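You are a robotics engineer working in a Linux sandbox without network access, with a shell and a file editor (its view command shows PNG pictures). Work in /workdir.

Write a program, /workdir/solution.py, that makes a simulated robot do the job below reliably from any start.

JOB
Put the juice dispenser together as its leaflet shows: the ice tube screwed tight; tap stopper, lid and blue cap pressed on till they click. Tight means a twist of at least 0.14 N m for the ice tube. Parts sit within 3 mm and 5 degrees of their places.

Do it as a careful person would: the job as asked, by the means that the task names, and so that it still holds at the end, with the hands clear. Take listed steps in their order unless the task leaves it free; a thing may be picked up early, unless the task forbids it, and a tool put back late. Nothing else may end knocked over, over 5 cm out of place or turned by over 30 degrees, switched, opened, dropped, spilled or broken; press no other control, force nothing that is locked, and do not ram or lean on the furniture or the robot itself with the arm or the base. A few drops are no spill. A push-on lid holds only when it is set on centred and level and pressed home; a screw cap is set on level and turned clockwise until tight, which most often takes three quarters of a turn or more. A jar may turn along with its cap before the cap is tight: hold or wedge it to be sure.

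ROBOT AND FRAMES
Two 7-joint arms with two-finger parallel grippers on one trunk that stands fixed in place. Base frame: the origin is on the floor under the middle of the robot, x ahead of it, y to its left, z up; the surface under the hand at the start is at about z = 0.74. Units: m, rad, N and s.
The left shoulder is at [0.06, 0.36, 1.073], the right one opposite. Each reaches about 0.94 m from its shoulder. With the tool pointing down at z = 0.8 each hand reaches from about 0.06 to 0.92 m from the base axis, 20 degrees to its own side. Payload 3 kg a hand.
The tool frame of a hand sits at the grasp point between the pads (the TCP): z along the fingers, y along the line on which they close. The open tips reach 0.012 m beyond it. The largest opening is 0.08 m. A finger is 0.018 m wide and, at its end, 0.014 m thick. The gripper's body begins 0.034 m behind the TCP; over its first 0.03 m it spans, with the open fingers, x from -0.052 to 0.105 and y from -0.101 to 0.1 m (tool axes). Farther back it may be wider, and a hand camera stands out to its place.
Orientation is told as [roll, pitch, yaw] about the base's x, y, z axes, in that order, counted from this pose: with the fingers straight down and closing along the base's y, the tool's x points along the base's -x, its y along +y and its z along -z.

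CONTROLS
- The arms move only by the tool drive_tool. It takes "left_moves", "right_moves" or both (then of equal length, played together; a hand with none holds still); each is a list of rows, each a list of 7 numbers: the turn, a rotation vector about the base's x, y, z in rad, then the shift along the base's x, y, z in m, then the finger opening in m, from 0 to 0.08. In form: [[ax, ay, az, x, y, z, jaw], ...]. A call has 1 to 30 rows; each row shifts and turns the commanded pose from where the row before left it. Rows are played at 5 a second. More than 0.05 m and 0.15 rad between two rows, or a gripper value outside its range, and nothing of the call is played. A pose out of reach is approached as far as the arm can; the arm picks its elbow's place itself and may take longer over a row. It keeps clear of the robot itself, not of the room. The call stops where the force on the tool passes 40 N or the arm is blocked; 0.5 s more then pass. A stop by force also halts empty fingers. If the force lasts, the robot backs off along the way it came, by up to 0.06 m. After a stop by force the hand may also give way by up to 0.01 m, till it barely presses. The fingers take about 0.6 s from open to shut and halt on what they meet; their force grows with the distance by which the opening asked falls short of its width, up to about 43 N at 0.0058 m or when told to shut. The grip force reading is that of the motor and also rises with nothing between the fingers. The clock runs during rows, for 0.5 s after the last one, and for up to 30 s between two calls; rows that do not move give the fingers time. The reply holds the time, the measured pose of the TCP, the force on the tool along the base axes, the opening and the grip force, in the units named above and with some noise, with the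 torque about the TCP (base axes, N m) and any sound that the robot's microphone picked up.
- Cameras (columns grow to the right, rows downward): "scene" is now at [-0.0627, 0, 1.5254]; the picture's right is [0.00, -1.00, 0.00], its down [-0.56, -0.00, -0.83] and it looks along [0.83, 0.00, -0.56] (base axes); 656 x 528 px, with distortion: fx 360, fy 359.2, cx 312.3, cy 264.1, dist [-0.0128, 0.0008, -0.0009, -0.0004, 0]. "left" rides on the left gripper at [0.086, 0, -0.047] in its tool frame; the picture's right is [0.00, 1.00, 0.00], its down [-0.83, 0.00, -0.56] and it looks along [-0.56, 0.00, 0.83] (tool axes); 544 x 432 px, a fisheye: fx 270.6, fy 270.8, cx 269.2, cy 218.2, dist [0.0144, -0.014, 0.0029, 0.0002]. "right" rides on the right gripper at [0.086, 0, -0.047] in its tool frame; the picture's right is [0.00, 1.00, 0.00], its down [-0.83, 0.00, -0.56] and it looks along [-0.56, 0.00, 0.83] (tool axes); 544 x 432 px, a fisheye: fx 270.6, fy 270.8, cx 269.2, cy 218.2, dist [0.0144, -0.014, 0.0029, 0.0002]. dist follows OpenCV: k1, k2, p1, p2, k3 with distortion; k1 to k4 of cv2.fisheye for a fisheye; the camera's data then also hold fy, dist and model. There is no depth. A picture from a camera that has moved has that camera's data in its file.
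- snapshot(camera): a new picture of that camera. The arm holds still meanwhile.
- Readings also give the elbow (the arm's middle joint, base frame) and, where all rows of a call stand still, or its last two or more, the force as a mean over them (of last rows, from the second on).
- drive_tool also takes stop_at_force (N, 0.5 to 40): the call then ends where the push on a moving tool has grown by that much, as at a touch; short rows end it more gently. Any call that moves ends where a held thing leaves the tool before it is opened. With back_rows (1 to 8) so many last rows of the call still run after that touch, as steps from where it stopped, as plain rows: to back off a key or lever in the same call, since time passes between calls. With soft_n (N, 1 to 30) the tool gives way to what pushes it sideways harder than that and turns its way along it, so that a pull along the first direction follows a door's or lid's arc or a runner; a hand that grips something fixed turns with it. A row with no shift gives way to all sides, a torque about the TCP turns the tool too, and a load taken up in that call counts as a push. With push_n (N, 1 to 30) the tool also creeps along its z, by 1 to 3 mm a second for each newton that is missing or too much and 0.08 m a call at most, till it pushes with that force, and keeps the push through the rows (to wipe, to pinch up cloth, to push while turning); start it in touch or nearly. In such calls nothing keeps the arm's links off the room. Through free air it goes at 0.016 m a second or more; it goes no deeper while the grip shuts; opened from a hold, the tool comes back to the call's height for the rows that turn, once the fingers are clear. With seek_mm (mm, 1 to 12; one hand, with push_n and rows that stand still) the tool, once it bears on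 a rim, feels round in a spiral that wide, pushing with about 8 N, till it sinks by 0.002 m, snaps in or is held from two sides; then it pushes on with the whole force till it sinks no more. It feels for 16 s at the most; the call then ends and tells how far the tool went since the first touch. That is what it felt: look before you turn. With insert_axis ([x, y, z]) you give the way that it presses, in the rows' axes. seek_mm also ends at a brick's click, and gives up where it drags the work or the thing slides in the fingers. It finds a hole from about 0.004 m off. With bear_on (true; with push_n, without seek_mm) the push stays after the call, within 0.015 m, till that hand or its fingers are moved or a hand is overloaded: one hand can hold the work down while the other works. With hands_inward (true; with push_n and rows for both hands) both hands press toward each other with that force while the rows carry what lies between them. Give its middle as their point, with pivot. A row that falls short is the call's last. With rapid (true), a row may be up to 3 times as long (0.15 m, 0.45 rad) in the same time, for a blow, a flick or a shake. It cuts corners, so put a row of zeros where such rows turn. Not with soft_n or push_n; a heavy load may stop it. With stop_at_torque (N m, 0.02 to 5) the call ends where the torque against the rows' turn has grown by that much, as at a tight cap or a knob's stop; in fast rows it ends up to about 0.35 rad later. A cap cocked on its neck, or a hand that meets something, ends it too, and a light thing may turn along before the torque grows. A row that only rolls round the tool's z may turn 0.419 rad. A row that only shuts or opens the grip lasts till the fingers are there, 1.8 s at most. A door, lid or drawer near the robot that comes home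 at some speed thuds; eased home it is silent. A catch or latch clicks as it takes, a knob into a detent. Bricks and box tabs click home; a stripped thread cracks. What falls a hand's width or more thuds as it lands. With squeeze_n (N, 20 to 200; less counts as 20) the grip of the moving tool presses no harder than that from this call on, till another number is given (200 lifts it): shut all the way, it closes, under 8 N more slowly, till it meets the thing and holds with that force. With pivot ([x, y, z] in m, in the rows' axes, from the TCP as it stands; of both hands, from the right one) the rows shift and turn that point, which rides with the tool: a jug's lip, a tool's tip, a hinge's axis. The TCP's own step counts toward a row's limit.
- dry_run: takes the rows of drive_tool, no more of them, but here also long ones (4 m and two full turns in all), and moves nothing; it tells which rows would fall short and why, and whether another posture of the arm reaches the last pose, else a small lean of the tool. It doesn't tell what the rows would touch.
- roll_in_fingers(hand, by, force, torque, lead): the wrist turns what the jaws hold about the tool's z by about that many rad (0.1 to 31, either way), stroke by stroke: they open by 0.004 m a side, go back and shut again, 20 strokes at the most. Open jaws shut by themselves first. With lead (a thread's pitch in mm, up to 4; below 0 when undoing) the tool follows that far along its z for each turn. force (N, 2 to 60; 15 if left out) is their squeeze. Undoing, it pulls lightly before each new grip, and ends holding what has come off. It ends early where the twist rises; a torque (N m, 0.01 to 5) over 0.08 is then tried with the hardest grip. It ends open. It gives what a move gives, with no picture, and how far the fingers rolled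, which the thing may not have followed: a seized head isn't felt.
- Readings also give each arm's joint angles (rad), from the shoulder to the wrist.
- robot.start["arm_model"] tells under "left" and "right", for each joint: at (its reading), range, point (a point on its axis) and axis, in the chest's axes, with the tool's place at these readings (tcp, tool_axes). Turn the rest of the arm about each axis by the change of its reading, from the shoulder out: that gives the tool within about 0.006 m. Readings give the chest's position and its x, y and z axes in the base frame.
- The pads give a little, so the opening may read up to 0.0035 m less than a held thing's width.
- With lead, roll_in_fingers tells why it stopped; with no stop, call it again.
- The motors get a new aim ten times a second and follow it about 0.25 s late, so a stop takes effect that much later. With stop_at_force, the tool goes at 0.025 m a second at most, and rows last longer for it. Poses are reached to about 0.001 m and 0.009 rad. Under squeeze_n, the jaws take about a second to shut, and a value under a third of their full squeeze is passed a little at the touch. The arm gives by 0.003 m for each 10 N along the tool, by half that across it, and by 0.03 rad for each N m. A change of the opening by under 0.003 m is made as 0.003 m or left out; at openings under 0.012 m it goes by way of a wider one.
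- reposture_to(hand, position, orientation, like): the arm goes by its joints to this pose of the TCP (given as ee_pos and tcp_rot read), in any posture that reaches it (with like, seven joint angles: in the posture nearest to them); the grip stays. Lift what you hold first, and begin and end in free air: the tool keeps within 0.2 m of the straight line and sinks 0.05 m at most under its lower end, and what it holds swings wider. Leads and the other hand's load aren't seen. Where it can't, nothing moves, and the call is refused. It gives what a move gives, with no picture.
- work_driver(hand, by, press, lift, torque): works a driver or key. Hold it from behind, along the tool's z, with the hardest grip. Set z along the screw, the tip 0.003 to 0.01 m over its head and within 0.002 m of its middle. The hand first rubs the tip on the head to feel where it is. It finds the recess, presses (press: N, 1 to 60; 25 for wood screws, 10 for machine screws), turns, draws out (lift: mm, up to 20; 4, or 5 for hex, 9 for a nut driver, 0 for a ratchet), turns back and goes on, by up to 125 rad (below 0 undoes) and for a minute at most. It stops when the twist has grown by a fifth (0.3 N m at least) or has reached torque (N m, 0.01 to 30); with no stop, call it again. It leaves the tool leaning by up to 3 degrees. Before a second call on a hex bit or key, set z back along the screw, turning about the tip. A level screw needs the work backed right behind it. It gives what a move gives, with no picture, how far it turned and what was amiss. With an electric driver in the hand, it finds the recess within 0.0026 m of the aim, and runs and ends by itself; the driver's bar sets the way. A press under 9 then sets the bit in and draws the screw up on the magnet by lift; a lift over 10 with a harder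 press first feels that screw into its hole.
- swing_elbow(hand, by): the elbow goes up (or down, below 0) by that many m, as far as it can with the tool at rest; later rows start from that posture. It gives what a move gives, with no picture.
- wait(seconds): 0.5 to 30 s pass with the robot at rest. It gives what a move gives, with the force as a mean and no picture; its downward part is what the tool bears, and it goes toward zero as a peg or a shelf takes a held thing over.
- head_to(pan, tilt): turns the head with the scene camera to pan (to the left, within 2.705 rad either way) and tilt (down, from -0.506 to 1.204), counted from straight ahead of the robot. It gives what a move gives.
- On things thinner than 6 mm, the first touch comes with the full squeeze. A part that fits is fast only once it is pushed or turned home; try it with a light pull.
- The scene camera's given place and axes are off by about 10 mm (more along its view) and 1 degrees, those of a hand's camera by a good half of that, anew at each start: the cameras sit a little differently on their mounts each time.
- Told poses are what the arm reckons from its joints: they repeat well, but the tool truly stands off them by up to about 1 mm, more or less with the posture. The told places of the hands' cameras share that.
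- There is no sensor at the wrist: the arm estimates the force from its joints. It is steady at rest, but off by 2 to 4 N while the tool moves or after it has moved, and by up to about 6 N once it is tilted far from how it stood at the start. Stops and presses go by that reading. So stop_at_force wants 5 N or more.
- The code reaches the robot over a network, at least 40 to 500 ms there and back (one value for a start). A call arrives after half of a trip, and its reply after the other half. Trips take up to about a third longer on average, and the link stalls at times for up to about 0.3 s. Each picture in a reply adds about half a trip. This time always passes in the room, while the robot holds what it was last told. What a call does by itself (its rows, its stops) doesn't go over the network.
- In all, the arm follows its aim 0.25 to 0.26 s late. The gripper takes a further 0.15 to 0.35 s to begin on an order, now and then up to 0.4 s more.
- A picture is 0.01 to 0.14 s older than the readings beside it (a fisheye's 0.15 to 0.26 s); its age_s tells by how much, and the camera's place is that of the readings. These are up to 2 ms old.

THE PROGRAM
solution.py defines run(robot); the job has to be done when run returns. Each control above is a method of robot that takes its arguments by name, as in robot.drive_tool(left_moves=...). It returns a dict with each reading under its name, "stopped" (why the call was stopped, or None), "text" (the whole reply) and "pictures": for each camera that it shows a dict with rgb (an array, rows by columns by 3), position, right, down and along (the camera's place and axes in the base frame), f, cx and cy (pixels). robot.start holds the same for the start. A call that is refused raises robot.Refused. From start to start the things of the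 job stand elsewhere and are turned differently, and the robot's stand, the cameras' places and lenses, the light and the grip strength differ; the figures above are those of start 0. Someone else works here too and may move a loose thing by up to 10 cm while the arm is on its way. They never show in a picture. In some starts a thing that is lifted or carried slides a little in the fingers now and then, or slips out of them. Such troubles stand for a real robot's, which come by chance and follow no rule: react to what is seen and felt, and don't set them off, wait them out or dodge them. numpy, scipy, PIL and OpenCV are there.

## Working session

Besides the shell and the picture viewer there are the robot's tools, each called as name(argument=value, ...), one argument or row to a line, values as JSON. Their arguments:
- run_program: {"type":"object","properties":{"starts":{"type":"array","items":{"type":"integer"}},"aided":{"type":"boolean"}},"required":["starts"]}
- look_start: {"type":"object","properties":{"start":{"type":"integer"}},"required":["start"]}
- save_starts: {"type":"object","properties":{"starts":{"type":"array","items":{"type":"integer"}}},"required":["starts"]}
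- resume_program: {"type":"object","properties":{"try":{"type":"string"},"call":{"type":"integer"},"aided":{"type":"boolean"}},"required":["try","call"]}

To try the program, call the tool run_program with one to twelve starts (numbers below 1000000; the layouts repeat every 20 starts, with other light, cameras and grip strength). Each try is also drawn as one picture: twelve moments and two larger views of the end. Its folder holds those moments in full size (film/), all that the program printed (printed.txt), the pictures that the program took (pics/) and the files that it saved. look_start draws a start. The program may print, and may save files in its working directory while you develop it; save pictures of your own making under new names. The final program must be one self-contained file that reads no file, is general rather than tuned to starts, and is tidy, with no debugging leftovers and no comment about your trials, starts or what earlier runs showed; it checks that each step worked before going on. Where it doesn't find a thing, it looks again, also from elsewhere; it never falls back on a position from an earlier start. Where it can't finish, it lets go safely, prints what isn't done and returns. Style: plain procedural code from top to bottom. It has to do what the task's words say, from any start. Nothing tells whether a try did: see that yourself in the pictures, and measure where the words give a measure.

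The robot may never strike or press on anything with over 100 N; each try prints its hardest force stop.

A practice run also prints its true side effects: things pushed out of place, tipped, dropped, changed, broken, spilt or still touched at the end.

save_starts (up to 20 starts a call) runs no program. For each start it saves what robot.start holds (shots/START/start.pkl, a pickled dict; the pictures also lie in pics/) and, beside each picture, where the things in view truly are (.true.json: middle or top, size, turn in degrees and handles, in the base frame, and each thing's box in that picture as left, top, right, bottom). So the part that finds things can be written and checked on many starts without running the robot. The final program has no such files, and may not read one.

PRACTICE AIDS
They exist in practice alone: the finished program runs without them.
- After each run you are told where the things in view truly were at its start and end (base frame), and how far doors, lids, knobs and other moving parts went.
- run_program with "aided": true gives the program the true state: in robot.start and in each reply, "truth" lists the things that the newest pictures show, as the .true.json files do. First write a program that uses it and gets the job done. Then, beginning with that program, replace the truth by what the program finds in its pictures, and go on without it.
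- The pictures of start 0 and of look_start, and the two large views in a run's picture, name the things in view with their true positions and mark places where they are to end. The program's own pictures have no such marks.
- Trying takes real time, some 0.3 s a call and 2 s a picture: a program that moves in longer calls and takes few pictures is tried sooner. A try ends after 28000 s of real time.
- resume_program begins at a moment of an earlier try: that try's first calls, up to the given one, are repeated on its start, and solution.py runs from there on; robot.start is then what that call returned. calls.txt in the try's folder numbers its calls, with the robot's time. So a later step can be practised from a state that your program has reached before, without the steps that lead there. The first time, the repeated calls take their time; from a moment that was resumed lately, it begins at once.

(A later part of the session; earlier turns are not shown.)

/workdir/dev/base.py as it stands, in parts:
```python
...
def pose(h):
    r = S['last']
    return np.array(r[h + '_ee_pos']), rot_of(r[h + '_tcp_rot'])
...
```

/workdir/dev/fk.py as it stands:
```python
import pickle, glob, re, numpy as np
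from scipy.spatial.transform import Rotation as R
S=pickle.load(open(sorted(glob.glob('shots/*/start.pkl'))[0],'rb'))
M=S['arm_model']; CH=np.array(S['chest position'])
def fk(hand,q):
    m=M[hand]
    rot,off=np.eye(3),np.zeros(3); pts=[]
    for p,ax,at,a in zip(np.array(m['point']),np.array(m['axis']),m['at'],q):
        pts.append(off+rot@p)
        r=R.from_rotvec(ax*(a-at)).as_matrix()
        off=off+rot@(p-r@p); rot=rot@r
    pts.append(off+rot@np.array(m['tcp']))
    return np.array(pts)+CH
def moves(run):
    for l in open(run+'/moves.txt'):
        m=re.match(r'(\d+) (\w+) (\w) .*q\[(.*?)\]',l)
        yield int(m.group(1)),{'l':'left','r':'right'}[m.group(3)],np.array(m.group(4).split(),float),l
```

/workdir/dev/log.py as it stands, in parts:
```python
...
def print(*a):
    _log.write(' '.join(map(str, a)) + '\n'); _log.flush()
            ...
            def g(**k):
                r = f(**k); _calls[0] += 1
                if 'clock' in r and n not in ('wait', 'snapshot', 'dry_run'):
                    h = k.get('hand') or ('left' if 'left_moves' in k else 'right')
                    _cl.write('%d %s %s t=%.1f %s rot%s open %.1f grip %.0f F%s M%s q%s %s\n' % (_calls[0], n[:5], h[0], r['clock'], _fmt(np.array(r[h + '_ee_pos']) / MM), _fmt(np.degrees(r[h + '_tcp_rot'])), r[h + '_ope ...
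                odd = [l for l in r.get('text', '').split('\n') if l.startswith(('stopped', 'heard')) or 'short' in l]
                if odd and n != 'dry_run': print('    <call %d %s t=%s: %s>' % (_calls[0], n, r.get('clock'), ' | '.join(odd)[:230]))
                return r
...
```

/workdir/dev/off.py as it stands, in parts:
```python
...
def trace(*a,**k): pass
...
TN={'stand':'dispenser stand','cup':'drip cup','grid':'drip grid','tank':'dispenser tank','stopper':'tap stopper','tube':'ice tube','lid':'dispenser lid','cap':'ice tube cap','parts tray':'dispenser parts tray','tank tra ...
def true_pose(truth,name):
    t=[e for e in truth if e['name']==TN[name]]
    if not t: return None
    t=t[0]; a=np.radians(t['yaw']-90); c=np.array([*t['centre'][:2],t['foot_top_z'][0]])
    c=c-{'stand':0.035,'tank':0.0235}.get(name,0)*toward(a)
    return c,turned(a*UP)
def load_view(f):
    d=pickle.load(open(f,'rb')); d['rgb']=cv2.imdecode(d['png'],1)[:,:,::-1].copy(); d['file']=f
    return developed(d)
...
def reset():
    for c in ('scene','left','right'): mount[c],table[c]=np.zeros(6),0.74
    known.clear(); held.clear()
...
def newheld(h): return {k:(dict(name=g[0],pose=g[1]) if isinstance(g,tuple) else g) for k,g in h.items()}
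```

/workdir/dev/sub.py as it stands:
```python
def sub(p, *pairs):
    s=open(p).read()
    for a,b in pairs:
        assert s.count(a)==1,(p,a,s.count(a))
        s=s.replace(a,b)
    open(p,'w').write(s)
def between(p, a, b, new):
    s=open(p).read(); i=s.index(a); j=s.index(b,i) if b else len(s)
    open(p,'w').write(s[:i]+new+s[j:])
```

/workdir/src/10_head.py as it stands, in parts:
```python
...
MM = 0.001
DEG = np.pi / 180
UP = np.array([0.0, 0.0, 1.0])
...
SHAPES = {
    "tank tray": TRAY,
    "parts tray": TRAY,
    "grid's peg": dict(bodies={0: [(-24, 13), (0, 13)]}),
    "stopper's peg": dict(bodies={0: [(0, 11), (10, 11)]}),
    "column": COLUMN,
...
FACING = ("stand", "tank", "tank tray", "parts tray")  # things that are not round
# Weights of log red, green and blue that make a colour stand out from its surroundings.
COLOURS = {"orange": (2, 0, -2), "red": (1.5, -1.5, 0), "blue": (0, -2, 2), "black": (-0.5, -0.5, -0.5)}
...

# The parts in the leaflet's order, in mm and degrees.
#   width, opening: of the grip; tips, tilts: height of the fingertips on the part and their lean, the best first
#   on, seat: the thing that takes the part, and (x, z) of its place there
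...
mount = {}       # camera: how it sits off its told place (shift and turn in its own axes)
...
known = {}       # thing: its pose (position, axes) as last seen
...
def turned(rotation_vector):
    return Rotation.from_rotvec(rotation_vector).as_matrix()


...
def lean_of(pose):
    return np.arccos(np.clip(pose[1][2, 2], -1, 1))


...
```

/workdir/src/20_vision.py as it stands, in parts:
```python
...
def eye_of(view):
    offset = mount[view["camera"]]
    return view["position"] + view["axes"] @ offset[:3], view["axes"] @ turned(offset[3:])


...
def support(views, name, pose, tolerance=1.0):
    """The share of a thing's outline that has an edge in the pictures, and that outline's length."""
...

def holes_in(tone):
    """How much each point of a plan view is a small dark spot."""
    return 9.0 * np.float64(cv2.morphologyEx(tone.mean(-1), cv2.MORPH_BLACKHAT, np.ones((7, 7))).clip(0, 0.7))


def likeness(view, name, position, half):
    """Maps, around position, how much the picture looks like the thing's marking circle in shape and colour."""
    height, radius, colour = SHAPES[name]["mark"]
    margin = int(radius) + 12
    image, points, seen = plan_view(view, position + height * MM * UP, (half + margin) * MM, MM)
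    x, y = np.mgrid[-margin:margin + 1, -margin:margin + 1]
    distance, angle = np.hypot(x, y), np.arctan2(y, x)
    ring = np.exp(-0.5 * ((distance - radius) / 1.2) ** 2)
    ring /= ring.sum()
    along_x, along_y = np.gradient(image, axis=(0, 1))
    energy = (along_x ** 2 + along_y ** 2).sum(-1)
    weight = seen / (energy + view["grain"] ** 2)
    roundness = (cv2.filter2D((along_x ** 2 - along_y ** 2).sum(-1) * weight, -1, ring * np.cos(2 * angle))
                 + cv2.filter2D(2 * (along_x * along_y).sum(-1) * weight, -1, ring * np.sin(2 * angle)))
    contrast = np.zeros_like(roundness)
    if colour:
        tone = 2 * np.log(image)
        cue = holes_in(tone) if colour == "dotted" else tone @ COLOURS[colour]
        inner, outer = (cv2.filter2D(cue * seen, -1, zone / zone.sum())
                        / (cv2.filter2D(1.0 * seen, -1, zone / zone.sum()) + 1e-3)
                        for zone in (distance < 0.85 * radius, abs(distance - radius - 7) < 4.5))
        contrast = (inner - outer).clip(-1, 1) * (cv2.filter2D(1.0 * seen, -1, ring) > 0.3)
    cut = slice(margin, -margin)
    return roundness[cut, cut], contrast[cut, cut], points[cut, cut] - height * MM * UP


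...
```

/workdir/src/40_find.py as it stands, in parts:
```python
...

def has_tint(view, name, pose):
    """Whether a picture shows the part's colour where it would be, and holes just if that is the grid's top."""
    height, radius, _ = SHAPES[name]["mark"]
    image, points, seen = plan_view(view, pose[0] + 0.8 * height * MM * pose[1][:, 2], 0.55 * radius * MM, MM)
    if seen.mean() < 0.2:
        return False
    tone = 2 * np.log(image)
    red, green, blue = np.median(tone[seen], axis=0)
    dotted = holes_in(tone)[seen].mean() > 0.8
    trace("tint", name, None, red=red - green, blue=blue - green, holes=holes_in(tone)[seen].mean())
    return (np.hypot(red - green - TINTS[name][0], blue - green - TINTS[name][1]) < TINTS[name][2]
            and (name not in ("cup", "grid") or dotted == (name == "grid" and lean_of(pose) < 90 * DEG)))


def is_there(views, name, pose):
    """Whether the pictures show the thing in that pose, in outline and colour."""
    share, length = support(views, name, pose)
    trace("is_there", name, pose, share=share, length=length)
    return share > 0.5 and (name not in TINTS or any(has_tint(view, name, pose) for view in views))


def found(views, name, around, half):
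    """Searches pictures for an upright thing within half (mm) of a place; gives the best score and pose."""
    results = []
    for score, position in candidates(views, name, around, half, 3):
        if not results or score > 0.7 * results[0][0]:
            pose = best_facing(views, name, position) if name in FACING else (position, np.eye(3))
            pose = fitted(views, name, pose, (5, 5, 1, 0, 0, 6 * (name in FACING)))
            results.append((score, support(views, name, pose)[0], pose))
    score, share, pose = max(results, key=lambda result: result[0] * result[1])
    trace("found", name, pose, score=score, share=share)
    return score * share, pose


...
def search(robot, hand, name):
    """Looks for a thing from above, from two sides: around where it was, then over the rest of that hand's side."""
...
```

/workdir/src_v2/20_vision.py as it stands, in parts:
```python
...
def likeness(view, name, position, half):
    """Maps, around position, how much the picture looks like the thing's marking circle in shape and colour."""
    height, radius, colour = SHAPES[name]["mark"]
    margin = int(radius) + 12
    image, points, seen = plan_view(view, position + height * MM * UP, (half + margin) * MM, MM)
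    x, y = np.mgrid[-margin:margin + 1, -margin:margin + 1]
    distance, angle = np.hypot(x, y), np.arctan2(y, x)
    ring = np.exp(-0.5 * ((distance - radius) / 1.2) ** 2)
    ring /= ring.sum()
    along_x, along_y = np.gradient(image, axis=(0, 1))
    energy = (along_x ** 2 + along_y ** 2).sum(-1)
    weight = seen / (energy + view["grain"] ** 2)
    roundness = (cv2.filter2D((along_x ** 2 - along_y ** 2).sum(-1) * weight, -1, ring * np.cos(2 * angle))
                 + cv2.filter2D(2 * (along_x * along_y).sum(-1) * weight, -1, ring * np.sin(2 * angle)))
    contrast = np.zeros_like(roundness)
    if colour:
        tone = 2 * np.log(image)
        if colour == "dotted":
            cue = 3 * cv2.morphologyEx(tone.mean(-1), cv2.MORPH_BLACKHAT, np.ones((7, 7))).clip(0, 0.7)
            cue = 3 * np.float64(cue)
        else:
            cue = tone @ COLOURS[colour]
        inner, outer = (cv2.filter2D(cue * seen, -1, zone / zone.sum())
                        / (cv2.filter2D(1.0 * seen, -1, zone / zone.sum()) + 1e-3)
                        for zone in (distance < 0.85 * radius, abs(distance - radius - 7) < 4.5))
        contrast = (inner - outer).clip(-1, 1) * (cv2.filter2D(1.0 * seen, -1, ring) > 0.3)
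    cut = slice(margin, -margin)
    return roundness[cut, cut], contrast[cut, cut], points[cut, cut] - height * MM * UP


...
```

```bash
cd /workdir; cat > /tmp/e.py <<'E'
exec(open('dev/sub.py').read())
between('src/10_head.py','# Weights of log red','\n# The parts in the leaflet','''# Weights of log red, green and blue that make a colour stand out, and the sum from which on it counts as that colour.
COLOURS = {"orange": ((2, 0, -2), -2), "red": ((2, -2, 0), 0.9), "blue": ((0, -2, 2), 0.1),
           "black": ((-0.5, -0.5, -0.5), -9)}
''')
between('src/20_vision.py','def holes_in','def likeness','')
sub('src/20_vision.py',
 ('''        cue = holes_in(tone) if colour == "dotted" else tone @ COLOURS[colour]
''','''        if colour == "dotted":
            cue = 9 * np.float64(cv2.morphologyEx(tone.mean(-1), cv2.MORPH_BLACKHAT, np.ones((7, 7))).clip(0, 0.7))
        else:
            cue = np.maximum(tone @ COLOURS[colour][0], COLOURS[colour][1])
'''),
 ('distance < 0.85 * radius','distance < 0.85 * radius - 4'))
between('src/40_find.py','def has_tint','def found','''def is_there(views, name, pose):
    """Whether the pictures show the thing in that pose, in outline and colour. Only the grid's top has holes."""
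    share, length = support(views, name, pose)
    contrast = 1
    if name in ("grid", "stopper", "lid", "cap"):
        under_mark = pose[0] + SHAPES[name]["mark"][0] * MM * (pose[1][:, 2] - UP)
        contrast = max(likeness(view, name, under_mark, 1)[1].max() for view in views)
    trace("is_there", name, pose, share=share, length=length, contrast=contrast)
    return share > 0.5 and (contrast > 0.3) != (name == "grid" and lean_of(pose) > 90 * DEG)


''')
E
python3 /tmp/e.py
cat > dev/t10.py <<'E'
import sys; sys.path.insert(0,'dev')
import off
from off import *
from collections import defaultdict
S=defaultdict(list); last={}
off.trace=lambda tag,n,p,**k: last.update(k)
for run in sorted(glob.glob('runs/023*')):
    for f in sorted(glob.glob(run+'/view*.pkl'))[11:]:
        v=load_view(f); reset(); mount.update(v['mount']); known.update(v['known'])
        if v['camera']!='right': continue
        h=[g['name'] for g in newheld(v['held']).values()]
        for e in v['truth']:
            name=[n for n in ('grid','stopper','lid','cap') if TN[n]==e['name']]
            if not name or e['tilt'] or name[0] in h: continue
            name=name[0]; p=true_pose(v['truth'],name); d=np.linalg.norm(p[0]-eye_of(v)[0])
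            if d>0.3 or support([v],name,p,1.5)[0]<0.55: continue
            last.clear(); ok=is_there([v],name,p)
            S[name].append(last['contrast'])
            if last['contrast']<0.5: print(f,name,p[0].round(3),{k:round(float(x),2) for k,x in last.items()})
for run,idx in (('026_start4',range(29,35)),('026_start16',range(26,32))):
    for i in idx:
        v=load_view(f'runs/{run}/view{i:03d}.pkl'); reset(); mount.update(v['mount'])
        for e in v['truth']:
            if e['name']==TN['grid']: is_there([v],'grid',(np.array(e['centre'])+[0,0,0.0055],turned([np.pi,0,0]))); S['flipped'].append(last['contrast'])
for k,a in S.items(): print(k,len(a),np.percentile(a,[0,2,10,50,98,100]).round(2))
E
python3 dev/t10.py | tail -40
```

```text
runs/023_start11/view015.pkl grid [ 0.36 -0.16  0.77] {'share': 0.8, 'length': 391.51, 'contrast': 0.42}
runs/023_start11/view018.pkl lid [ 0.52 -0.08  0.74] {'share': 0.54, 'length': 117.94, 'contrast': 0.0}
runs/023_start11/view022.pkl lid [ 0.52 -0.08  0.74] {'share': 0.61, 'length': 133.35, 'contrast': 0.0}
runs/023_start11/view028.pkl lid [ 0.52 -0.08  0.74] {'share': 0.66, 'length': 118.93, 'contrast': 0.0}
runs/023_start13/view013.pkl grid [ 0.45 -0.11  0.77] {'share': 0.56, 'length': 405.47, 'contrast': 0.37}
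runs/023_start13/view015.pkl lid [ 0.61 -0.04  0.74] {'share': 0.46, 'length': 97.15, 'contrast': 0.0}
runs/023_start13/view022.pkl lid [ 0.61 -0.04  0.74] {'share': 0.51, 'length': 103.27, 'contrast': 0.0}
runs/023_start14/view017.pkl grid [ 0.36 -0.08  0.77] {'share': 0.51, 'length': 392.73, 'contrast': 0.21}
runs/023_start15/view027.pkl grid [0.47 0.19 0.77] {'share': 0.63, 'length': 361.38, 'contrast': 0.42}
runs/023_start16/view013.pkl grid [ 0.41 -0.18  0.77] {'share': 0.61, 'length': 370.88, 'contrast': 0.24}
runs/023_start16/view013.pkl cap [ 0.53 -0.23  0.74] {'share': 0.66, 'length': 109.76, 'contrast': 0.48}
runs/023_start17/view013.pkl grid [ 0.45 -0.21  0.77] {'share': 0.57, 'length': 368.11, 'contrast': 0.49}
runs/023_start17/view024.pkl lid [ 0.61 -0.13  0.74] {'share': 0.6, 'length': 135.78, 'contrast': -0.0}
runs/023_start18/view013.pkl grid [ 0.41 -0.11  0.77] {'share': 0.77, 'length': 420.06, 'contrast': 0.46}
runs/023_start18/view027.pkl grid [0.38 0.14 0.77] {'share': 0.7, 'length': 365.84, 'contrast': 0.42}
runs/023_start2/view011.pkl grid [ 0.36 -0.23  0.77] {'share': 0.79, 'length': 362.28, 'contrast': 0.29}
runs/023_start2/view011.pkl cap [ 0.47 -0.27  0.74] {'share': 0.68, 'length': 89.4, 'contrast': 0.49}
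runs/023_start21/view013.pkl grid [ 0.41 -0.21  0.77] {'share': 0.68, 'length': 360.08, 'contrast': 0.4}
runs/023_start21/view015.pkl lid [ 0.56 -0.13  0.74] {'share': 0.7, 'length': 117.14, 'contrast': 0.0}
grid 66 [0.21 0.25 0.42 0.9  1.   1.  ]
stopper 68 [0.54 0.63 0.67 0.91 1.   1.  ]
lid 109 [0. 0. 1. 1. 1. 1.]
cap 60 [0.48 0.5  0.54 0.73 0.98 1.  ]
flipped 12 [-0.3  -0.26 -0.09  0.1   0.91  0.95]
```

```bash
cd /workdir; python3 - <<'E'
import sys; sys.path.insert(0,'dev')
from fk import *
np.set_printoptions(precision=3,suppress=True,linewidth=150)
for h in ('left','right'):
    m=M[h]; print(h); 
    for k in ('at','range','point','axis'): print(k,np.array(m[k]).round(3).tolist())
    print(m['tcp'],m['tool_axes'])
for run in ('runs/025_start3','runs/026_start4'):
    for c,h,q,l in moves(run):
        r=np.array(re.search(r'rot\((.*?)\)',l).group(1).split(),float)
        if abs(r[:2]).max()>50: print(run[-9:],c,h[0],re.search(r'\(.*?\) rot\(.*?\)',l).group(0),q,fk(h,q)[3].round(2))
E
```

```text
left
at [0.249, 0.003, 0.093, 2.19, -0.0, 0.946, 0.341]
range [[-2.862, 2.862], [-1.728, 1.728], [-2.862, 2.862], [0.105, 3.037], [-2.862, 2.862], [-0.576, 3.124], [-3.648, 2.077]]
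point [[0.06, 0.36, 0.0], [0.06, 0.36, 0.0], [0.061, 0.36, 0.316], [0.139, 0.332, 0.316], [0.478, 0.211, 0.159], [0.478, 0.211, 0.159], [0.561, 0.182, 0.052]]
axis [[0.0, 0.0, -1.0], [0.246, 0.969, 0.0], [-0.003, 0.001, -1.0], [0.336, 0.942, -0.0], [-0.765, 0.273, 0.583], [0.336, 0.942, 0.0], [-0.002, 0.0, 1.0]]
[0.5611, 0.1815, -0.0482] [[-1.0, 0.0014, -0.0015], [0.0014, 1.0, -0.0005], [0.0015, -0.0005, -1.0]]
right
at [0.141, 0.134, 0.086, 1.767, -0.012, 1.241, 0.229]
range [[-2.862, 2.862], [-1.728, 1.728], [-2.862, 2.862], [0.105, 3.037], [-2.862, 2.862], [-0.576, 3.124], [-3.648, 2.077]]
point [[0.06, -0.36, 0.0], [0.06, -0.36, 0.0], [0.102, -0.354, 0.313], [0.182, -0.336, 0.302], [0.562, -0.248, 0.256], [0.562, -0.248, 0.256], [0.647, -0.228, 0.149]]
axis [[0.0, 0.0, 1.0], [-0.141, 0.99, 0.0], [0.132, 0.019, 0.991], [-0.224, 0.974, 0.011], [0.921, 0.216, -0.324], [-0.228, 0.974, -0.0], [-0.0, -0.0, -1.0]]
[0.6471, -0.2276, 0.0486] [[-1.0, -0.0011, 0.0001], [-0.0011, 1.0, -0.0001], [-0.0001, -0.0001, -1.0]]
25_start3 64 r (482.7 61.1 979.6) rot(-0.6 64.6 179.6) [ 0.13  0.26  0.85  2.28 -1.85  1.   -0.8 ] [ 0.18 -0.28  1.36]
25_start3 65 r (482.6 62.1 860.6) rot(0.4 65.0 -179.6) [ 0.25  0.6   0.74  2.23 -2.08  1.21 -0.63] [ 0.27 -0.25  1.3 ]
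25_start3 66 r (482.5 61.6 860.5) rot(0.4 65.0 -179.6) [ 0.25  0.59  0.74  2.23 -2.08  1.21 -0.63] [ 0.27 -0.25  1.3 ]
25_start3 67 r (483.5 61.3 1010.3) rot(0.5 64.8 -179.6) [ 0.08  0.18  0.89  2.28 -1.78  0.95 -0.87] [ 0.16 -0.29  1.37]
25_start3 98 r (461.6 -47.9 979.5) rot(0.5 64.6 -70.8) [-0.74  0.25  1.12  2.37  1.15  1.03  0.78] [ 0.19 -0.38  1.37]
25_start3 99 r (461.6 -47.7 839.9) rot(0.1 65.1 -71.1) [-0.5   0.69  0.87  2.31  1.04  0.75  0.59] [ 0.3  -0.42  1.28]
25_start3 100 r (461.7 -48.0 840.1) rot(-0.1 65.1 -71.2) [-0.5   0.69  0.87  2.31  1.04  0.75  0.59] [ 0.3  -0.42  1.28]
25_start3 101 r (462.9 -48.7 989.9) rot(-0.2 64.8 -71.5) [-0.75  0.21  1.12  2.36  1.17  1.07  0.8 ] [ 0.18 -0.37  1.37]
26_start4 57 r (480.8 -21.8 1151.2) rot(-72.2 25.1 -142.7) [ 1.46  1.56 -1.88  2.16  2.82  2.82 -3.64] [ 0.17 -0.05  1.1 ]
26_start4 60 l (482.6 79.3 1150.2) rot(95.7 -85.0 174.2) [ 0.58 -0.2  -0.36  2.48  1.68  1.36 -2.4 ] [0.09 0.38 1.4 ]
26_start4 61 l (480.7 29.6 1150.6) rot(89.4 -85.1 -179.1) [ 0.64 -0.17 -0.29  2.44  1.78  1.27 -2.4 ] [0.09 0.36 1.4 ]
26_start4 62 l (482.0 -0.7 1150.6) rot(88.8 -85.1 -178.5) [ 0.67 -0.13 -0.25  2.4   1.83  1.23 -2.41] [0.1  0.35 1.4 ]
26_start4 63 l (481.1 -0.8 1150.8) rot(89.6 -85.1 -179.0) [ 0.67 -0.13 -0.25  2.4   1.84  1.23 -2.41] [0.1  0.35 1.4 ]
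26_start4 64 r (481.0 -22.0 1151.1) rot(-72.2 25.1 -142.8) [ 1.46  1.56 -1.88  2.16  2.82  2.82 -3.64] [ 0.17 -0.05  1.1 ]
26_start4 65 r (480.2 -91.1 1151.5) rot(-72.5 24.7 -142.6) [ 1.34  1.57 -1.9   2.2   2.83  2.99 -3.66] [ 0.21 -0.07  1.1 ]
26_start4 92 r (482.0 -17.2 1152.6) rot(58.7 16.5 -42.3) [ 0.89 -0.31 -0.12  2.42  1.62  0.18  0.14] [ 0.06 -0.38  1.4 ]
26_start4 95 l (484.4 78.7 1128.1) rot(-108.9 -34.2 9.7) [-0.21 -0.02  0.37  2.49  1.86  1.7  -1.53] [0.14 0.35 1.39]
26_start4 96 l (482.6 29.7 1140.4) rot(-108.8 -33.7 9.5) [-0.14 -0.02  0.43  2.46  1.96  1.61 -1.51] [0.13 0.34 1.39]
26_start4 97 l (482.2 1.5 1147.8) rot(-108.5 -34.3 9.7) [-0.11 -0.02  0.47  2.42  2.    1.55 -1.51] [0.13 0.33 1.39]
26_start4 98 l (482.0 1.5 1148.0) rot(-108.6 -34.3 9.7) [-0.1  -0.02  0.47  2.42  2.    1.56 -1.51] [0.13 0.33 1.39]
26_start4 99 r (482.5 -18.4 1152.9) rot(58.8 16.5 -42.3) [ 0.89 -0.31 -0.12  2.42  1.62  0.18  0.14] [ 0.06 -0.38  1.4 ]
26_start4 100 r (482.0 -85.3 1170.5) rot(58.7 16.5 -42.2) [ 0.82 -0.48 -0.19  2.56  1.35  0.26  0.31] [ 0.02 -0.42  1.39]
26_start4 124 r (481.1 -14.1 1140.4) rot(-134.3 -43.3 -146.8) [ 0.67  0.12 -0.34  2.46  2.17  1.87 -3.22] [ 0.17 -0.31  1.38]
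26_start4 125 r (480.3 -14.1 1142.4) rot(-133.3 -43.2 -147.6) [ 0.67  0.11 -0.34  2.46  2.16  1.86 -3.22] [ 0.16 -0.31  1.38]
26_start4 128 l (482.4 68.9 1190.2) rot(-55.7 -29.7 -19.7) [ 0.78 -0.35 -0.38  2.34  1.09  0.98 -0.81] [0.06 0.41 1.4 ]
26_start4 129 l (481.3 68.9 1188.0) rot(-55.7 -29.7 -19.6) [ 0.78 -0.36 -0.38  2.35  1.09  0.97 -0.82] [0.05 0.41 1.4 ]
26_start4 130 l (480.6 26.0 1164.1) rot(-55.5 -30.2 -19.2) [ 0.83 -0.28 -0.33  2.34  1.19  0.88 -0.87] [0.07 0.39 1.4 ]
26_start4 131 l (479.4 -1.0 1149.0) rot(-55.6 -29.7 -19.7) [ 0.86 -0.22 -0.31  2.31  1.25  0.86 -0.9 ] [0.08 0.37 1.4 ]
26_start4 132 l (479.5 -0.8 1149.0) rot(-55.6 -29.7 -19.7) [ 0.85 -0.22 -0.31  2.31  1.25  0.86 -0.9 ] [0.08 0.37 1.4 ]
26_start4 133 r (480.2 -14.1 1142.6) rot(-133.3 -43.2 -147.6) [ 0.67  0.11 -0.34  2.46  2.16  1.86 -3.22] [ 0.16 -0.31  1.38]
26_start4 134 r (479.8 -74.5 1107.6) rot(-133.3 -43.3 -147.7) [ 0.58  0.17 -0.4   2.51  2.03  2.   -3.27] [ 0.18 -0.32  1.37]
26_start4 160 r (509.0 -83.3 1127.2) rot(-62.8 5.0 138.9) [ 1.5  -0.45 -1.    2.72 -0.12 -0.36 -2.01] [ 0.12 -0.46  1.38]
26_start4 161 r (482.6 -33.7 1141.7) rot(-98.9 15.4 -155.2) [ 2.12 -1.72 -1.46  2.26 -0.01  0.8  -3.3 ] [ 0.29 -0.58  1.03]
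26_start4 162 r (480.9 -32.6 1141.2) rot(-98.8 15.3 -155.3) [ 2.12 -1.7  -1.46  2.27  0.02  0.79 -3.33] [ 0.29 -0.59  1.04]
26_start4 169 r (480.4 -32.1 1141.4) rot(-99.0 15.4 -155.4) [ 2.12 -1.7  -1.46  2.27  0.02  0.79 -3.33] [ 0.29 -0.59  1.04]
26_start4 170 r (480.3 -33.6 1140.8) rot(-99.0 15.4 -155.4) [ 2.12 -1.71 -1.46  2.27 -0.    0.79 -3.31] [ 0.29 -0.59  1.04]
26_start4 174 r (480.7 -33.3 1234.4) rot(-98.9 15.4 -155.3) [ 2.15 -1.55 -1.3   2.22  0.2   0.79 -3.28] [ 0.3  -0.58  1.1 ]
26_start4 199 r (479.9 -28.1 1250.5) rot(61.5 18.8 -35.7) [-0.51 -0.77  0.83  2.36  1.68  1.05  0.43] [-0.07 -0.22  1.34]
26_start4 200 r (479.9 -28.4 1157.5) rot(61.5 19.1 -35.2) [-0.51 -0.7   0.95  2.48  1.85  0.98  0.21] [-0.05 -0.22  1.35]
26_start4 207 r (479.5 -28.0 1157.9) rot(61.4 19.3 -35.2) [-0.51 -0.7   0.95  2.48  1.85  0.98  0.21] [-0.05 -0.22  1.35]
26_start4 208 r (479.9 -96.7 1175.5) rot(61.5 19.3 -35.2) [-0.51 -0.75  0.76  2.56  1.73  1.12  0.2 ] [-0.06 -0.23  1.34]
26_start4 211 l (461.9 -37.1 1242.4) rot(-52.5 -22.7 -109.7) [ 0.51  0.86  0.1   0.46  0.76  2.58 -1.01] [0.31 0.21 1.22]
26_start4 212 l (461.8 -37.3 1242.6) rot(-52.5 -22.7 -109.7) [ 0.51  0.88  0.1   0.42  0.78  2.59 -0.99] [0.31 0.21 1.21]
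26_start4 213 l (461.8 -37.4 1242.6) rot(-52.5 -22.7 -109.7) [ 0.51  0.88  0.1   0.42  0.78  2.59 -0.99] [0.31 0.21 1.21]
26_start4 214 l (461.4 -37.1 1242.4) rot(-52.4 -22.8 -110.1) [ 0.51  0.88  0.11  0.43  0.76  2.59 -1.  ] [0.31 0.21 1.21]
26_start4 215 l (461.4 -37.2 1242.4) rot(-52.4 -22.8 -110.1) [ 0.51  0.88  0.11  0.43  0.76  2.59 -1.  ] [0.31 0.21 1.21]
26_start4 216 l (461.0 -37.3 1243.9) rot(-52.3 -22.9 -110.0) [ 0.51  0.87  0.12  0.43  0.75  2.58 -1.  ] [0.31 0.21 1.21]
26_start4 217 l (460.9 -37.1 1244.7) rot(-52.3 -22.9 -110.0) [ 0.5   0.87  0.13  0.43  0.75  2.58 -0.99] [0.31 0.21 1.21]
```

```bash
cd /workdir; cat > dev/ik.py <<'E'
import sys; sys.path.insert(0,'dev')
from fk import *
from scipy.optimize import least_squares
np.set_printoptions(precision=2,suppress=True,linewidth=150)
def fkr(hand,q):
    m=M[hand]; rot=np.eye(3)
    for ax,at,a in zip(np.array(m['axis']),m['at'],q): rot=rot@R.from_rotvec(ax*(a-at)).as_matrix()
    return fk(hand,q)[-1],rot@np.array(m['tool_axes']).T
def ik(hand,p,A,like,w=np.ones(7)):
    f=lambda q:np.concatenate([100*(fkr(hand,q)[0]-p),30*R.from_matrix(fkr(hand,q)[1]@A.T).as_rotvec(),0.1*w*(q-like)])
    return least_squares(f,like).x
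def axes(z,x):
    z=np.array(z,float); z/=np.linalg.norm(z); x=np.array(x,float); x-=z*(x@z); x/=np.linalg.norm(x); return np.column_stack([x,np.cross(z,x),z])
if __name__=='__main__':
    P=np.array([0.48,0,1.15])
    for z,x in (((0,-1,0),(0,0,1)),((0,-1,0.17),(0,0,1)),((0,-1,0),(-1,0,0)),((0.3,-1,0),(-1,0,0)),((0,-1,0),(0,0,-1))):
        q=ik('left',P,axes(z,x),np.array([0.3,0,0,2.4,1.7,1.4,-0.8]),np.array([1,3,1,1,1,1,0.1])); print('L',z,x,q,fk('left',q)[3])
    for d in (-30,0,30):
      for x,t in (((-1,0,0),(0.55,0,0)),((0,0,1),(0,0,-.55))):
        z=np.array([0,np.cos(np.radians(d)),np.sin(np.radians(d))])*0.84+t
        q=ik('right',P-0.1*z,axes(z,x),np.array([0.3,0,0,2.4,1.7,1.4,-0.8]),np.array([1,3,1,1,1,1,0.1])); print('R',z,x,q,fk('right',q)[3])
E
python3 dev/ik.py; grep -n "reposture\|repos" runs/023*/moves.txt | head -5 | cut -c1-330
```

```text
L (0, -1, 0) (0, 0, 1) [ 0.35 -0.13  0.05  2.41  1.85  1.27  0.82] [0.1  0.34 1.4 ]
L (0, -1, 0.17) (0, 0, 1) [ 0.35 -0.07  0.03  2.43  1.96  1.43  0.72] [0.12 0.34 1.39]
L (0, -1, 0) (-1, 0, 0) [ 0.35 -0.13  0.05  2.41  1.85  1.27 -0.75] [0.1  0.34 1.4 ]
L (0.3, -1, 0) (-1, 0, 0) [ 0.42 -0.24  0.1   2.5   2.17  0.99 -0.87] [0.06 0.35 1.4 ]
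L (0, -1, 0) (0, 0, -1) [ 0.35 -0.13  0.05  2.41  1.85  1.27 -2.32] [0.1  0.34 1.4 ]
R [ 0.55  0.73 -0.42] (-1, 0, 0) [ 0.56 -0.63  0.2   2.64  1.68  0.24 -0.4 ] [-0.05 -0.41  1.38]
R [ 0.    0.73 -0.97] (0, 0, 1) [ 0.23 -0.34  0.16  2.11  0.7   1.19  1.75] [ 0.03 -0.35  1.4 ]
R [0.55 0.84 0.  ] (-1, 0, 0) [ 0.48 -0.61  0.06  2.8   2.44  0.77 -0.99] [-0.04 -0.41  1.38]
R [ 0.    0.84 -0.55] (0, 0, 1) [ 0.22 -0.37  0.08  2.32  1.12  1.13  1.39] [ 0.02 -0.36  1.4 ]
R [0.55 0.73 0.42] (-1, 0, 0) [ 0.51 -0.28 -0.01  2.93  2.76  1.55 -1.07] [ 0.05 -0.36  1.4 ]
R [ 0.    0.73 -0.13] (0, 0, 1) [ 0.26 -0.27  0.    2.45  1.57  1.26  0.98] [ 0.06 -0.36  1.4 ]
runs/023_start11/moves.txt:55:94 repos r t=192.6 (399.5 -379.7 1100.0) rot(0.1 -0.1 0.1) open 71.8 grip 0 F(-1.8 0.6 0.6) M[-0.04 -0.16 -0.03] q[-0.09 -0.68  0.03  2.63  0.02  1.2  -0.08] {'position': [np.float64(0.4), np.float64(-0.38), np.float64(1.1)], 'orientation': [0, 0, 0], 'like': [0.264, -0.147, 0.101, 2.18, 0.017, 1.10
runs/023_start11/moves.txt:77:130 repos r t=257.2 (400.1 -379.5 1100.4) rot(0.1 0.2 0.1) open 71.8 grip 0 F(-0.9 2.1 -0.8) M[-0.23 -0.04 -0.04] q[-0.09 -0.68  0.03  2.62  0.02  1.2  -0.08] {'position': [np.float64(0.4), np.float64(-0.38), np.float64(1.1)], 'orientation': [0, 0, 0], 'like': [0.264, -0.147, 0.101, 2.18, 0.017, 1.1
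runs/023_start12/moves.txt:45:80 repos r t=132.7 (400.2 -380.2 1100.4) rot(-0.2 0.2 0.1) open 71.9 grip 0 F(-0.5 1.5 -1.6) M[-0.14 -0.28 -0.12] q[-0.1  -0.68  0.04  2.62  0.02  1.2  -0.08] {'position': [np.float64(0.4), np.float64(-0.38), np.float64(1.1)], 'orientation': [0, 0, 0], 'like': [0.251, -0.084, 0.089, 2.14, 0.009, 1.0
runs/023_start12/moves.txt:96:156 repos r t=244.5 (400.3 -379.3 1099.9) rot(-0.1 0.0 0.1) open 45.8 grip 0 F(-0.3 1.6 -1.1) M[-0.14  0.05  0.  ] q[-0.09 -0.68  0.03  2.62  0.02  1.2  -0.07] {'position': [np.float64(0.4), np.float64(-0.38), np.float64(1.1)], 'orientation': [0, 0, 0], 'like': [0.251, -0.084, 0.089, 2.14, 0.009, 1.
runs/023_start13/moves.txt:72:124 repos r t=178.1 (399.7 -380.1 1100.7) rot(0.0 -0.1 -0.2) open 72.0 grip 0 F(-0.2 0.0 -2.9) M[-0.15 -0.11 -0.04] q[-0.36 -0.71  0.26  2.62  0.18  1.22 -0.22] {'position': [np.float64(0.4), np.float64(-0.38), np.float64(1.1)], 'orientation': [0, 0, 0], 'like': [0.218, 0.094, 0.086, 1.813, -0.009, 
```

```bash
cd /workdir; cat > /tmp/a.py <<'E'
import sys; sys.path.insert(0,'dev')
from ik import *
P=np.array([0.52,0,1.18]); FD=np.diag([-1.,1,-1])
A=axes((0,-1,0),(-1,0,-1)); print(R.from_matrix(A@FD).as_euler('xyz',degrees=True))
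q=ik('left',P,A,np.array([0.3,0,0,2.4,1.7,1.4,-0.8]),np.array([1,3,1,1,1,1,0.1])); print('L',q,fk('left',q)[3])
for t in (-40,-20,0,25):
    d=np.cos(np.radians(t))*A[:,2]+np.sin(np.radians(t))*A[:,0]
    x=np.array([-0.707,0,0.707]); 
    for tilt in (25,33):
        z=-d*np.cos(np.radians(tilt))-x*np.sin(np.radians(tilt))
        for back in (0,0.12):
            q=ik('right',P+back*d,axes(z,x),np.array([0.3,-0.2,0,2.4,1.5,1.0,0.2]),np.array([1,1,1,1,1,1,1])); print('R',t,tilt,back,z,q,fk('right',q)[3])
E
python3 /tmp/a.py
```

```text
[-90. -45.   0.]
L [ 0.33 -0.07  0.04  2.27  1.8   1.27 -1.45] [0.12 0.34 1.39]
R -40 25 0 [-0.11  0.69 -0.71] [ 0.36 -0.07  0.12  2.02  0.86  1.09  0.63] [ 0.11 -0.33  1.39]
R -40 25 0.12 [-0.11  0.69 -0.71] [ 0.27 -0.03 -0.02  1.82  0.8   1.35  0.6 ] [ 0.13 -0.34  1.39]
R -40 33 0 [ 0.    0.64 -0.77] [ 0.34 -0.12  0.18  2.07  0.78  0.96  0.71] [ 0.09 -0.33  1.4 ]
R -40 33 0.12 [ 0.    0.64 -0.77] [ 0.26 -0.09  0.04  1.89  0.72  1.2   0.65] [ 0.11 -0.34  1.4 ]
R -20 25 0 [ 0.08  0.85 -0.52] [ 0.36 -0.17  0.14  2.2   1.25  0.86  0.51] [ 0.08 -0.34  1.4 ]
R -20 25 0.12 [ 0.08  0.85 -0.52] [ 0.23 -0.22 -0.01  2.18  1.13  1.11  0.49] [ 0.07 -0.36  1.4 ]
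R -20 33 0 [ 0.18  0.79 -0.59] [ 0.35 -0.2   0.2   2.23  1.17  0.71  0.61] [ 0.07 -0.34  1.4 ]
R -20 33 0.12 [ 0.18  0.79 -0.59] [ 0.21 -0.27  0.06  2.22  1.07  0.96  0.56] [ 0.05 -0.36  1.4 ]
R 0 25 0 [ 0.3   0.91 -0.3 ] [ 0.4  -0.22  0.15  2.31  1.76  0.69  0.28] [ 0.07 -0.34  1.4 ]
R 0 25 0.12 [ 0.3   0.91 -0.3 ] [ 0.28 -0.37 -0.01  2.46  1.57  0.92  0.3 ] [ 0.03 -0.37  1.4 ]
R 0 33 0 [ 0.39  0.84 -0.39] [ 0.41 -0.23  0.21  2.3   1.71  0.51  0.37] [ 0.06 -0.34  1.4 ]
R 0 33 0.12 [ 0.39  0.84 -0.39] [ 0.27 -0.41  0.06  2.47  1.54  0.75  0.38] [ 0.01 -0.37  1.4 ]
R 25 25 0 [ 0.57  0.82 -0.03] [ 0.38 -0.24  0.22  2.38  2.51  0.66 -0.13] [ 0.06 -0.34  1.4 ]
R 25 25 0.12 [ 0.57  0.82 -0.03] [ 0.31 -0.46  0.08  2.7   2.32  0.85 -0.05] [-0.01 -0.37  1.39]
R 25 33 0 [ 0.64  0.76 -0.13] [ 0.33 -0.24  0.32  2.32  2.57  0.46 -0.13] [ 0.05 -0.34  1.4 ]
R 25 33 0.12 [ 0.64  0.76 -0.13] [ 0.28 -0.49  0.18  2.66  2.37  0.65 -0.01] [-0.02 -0.37  1.39]
```

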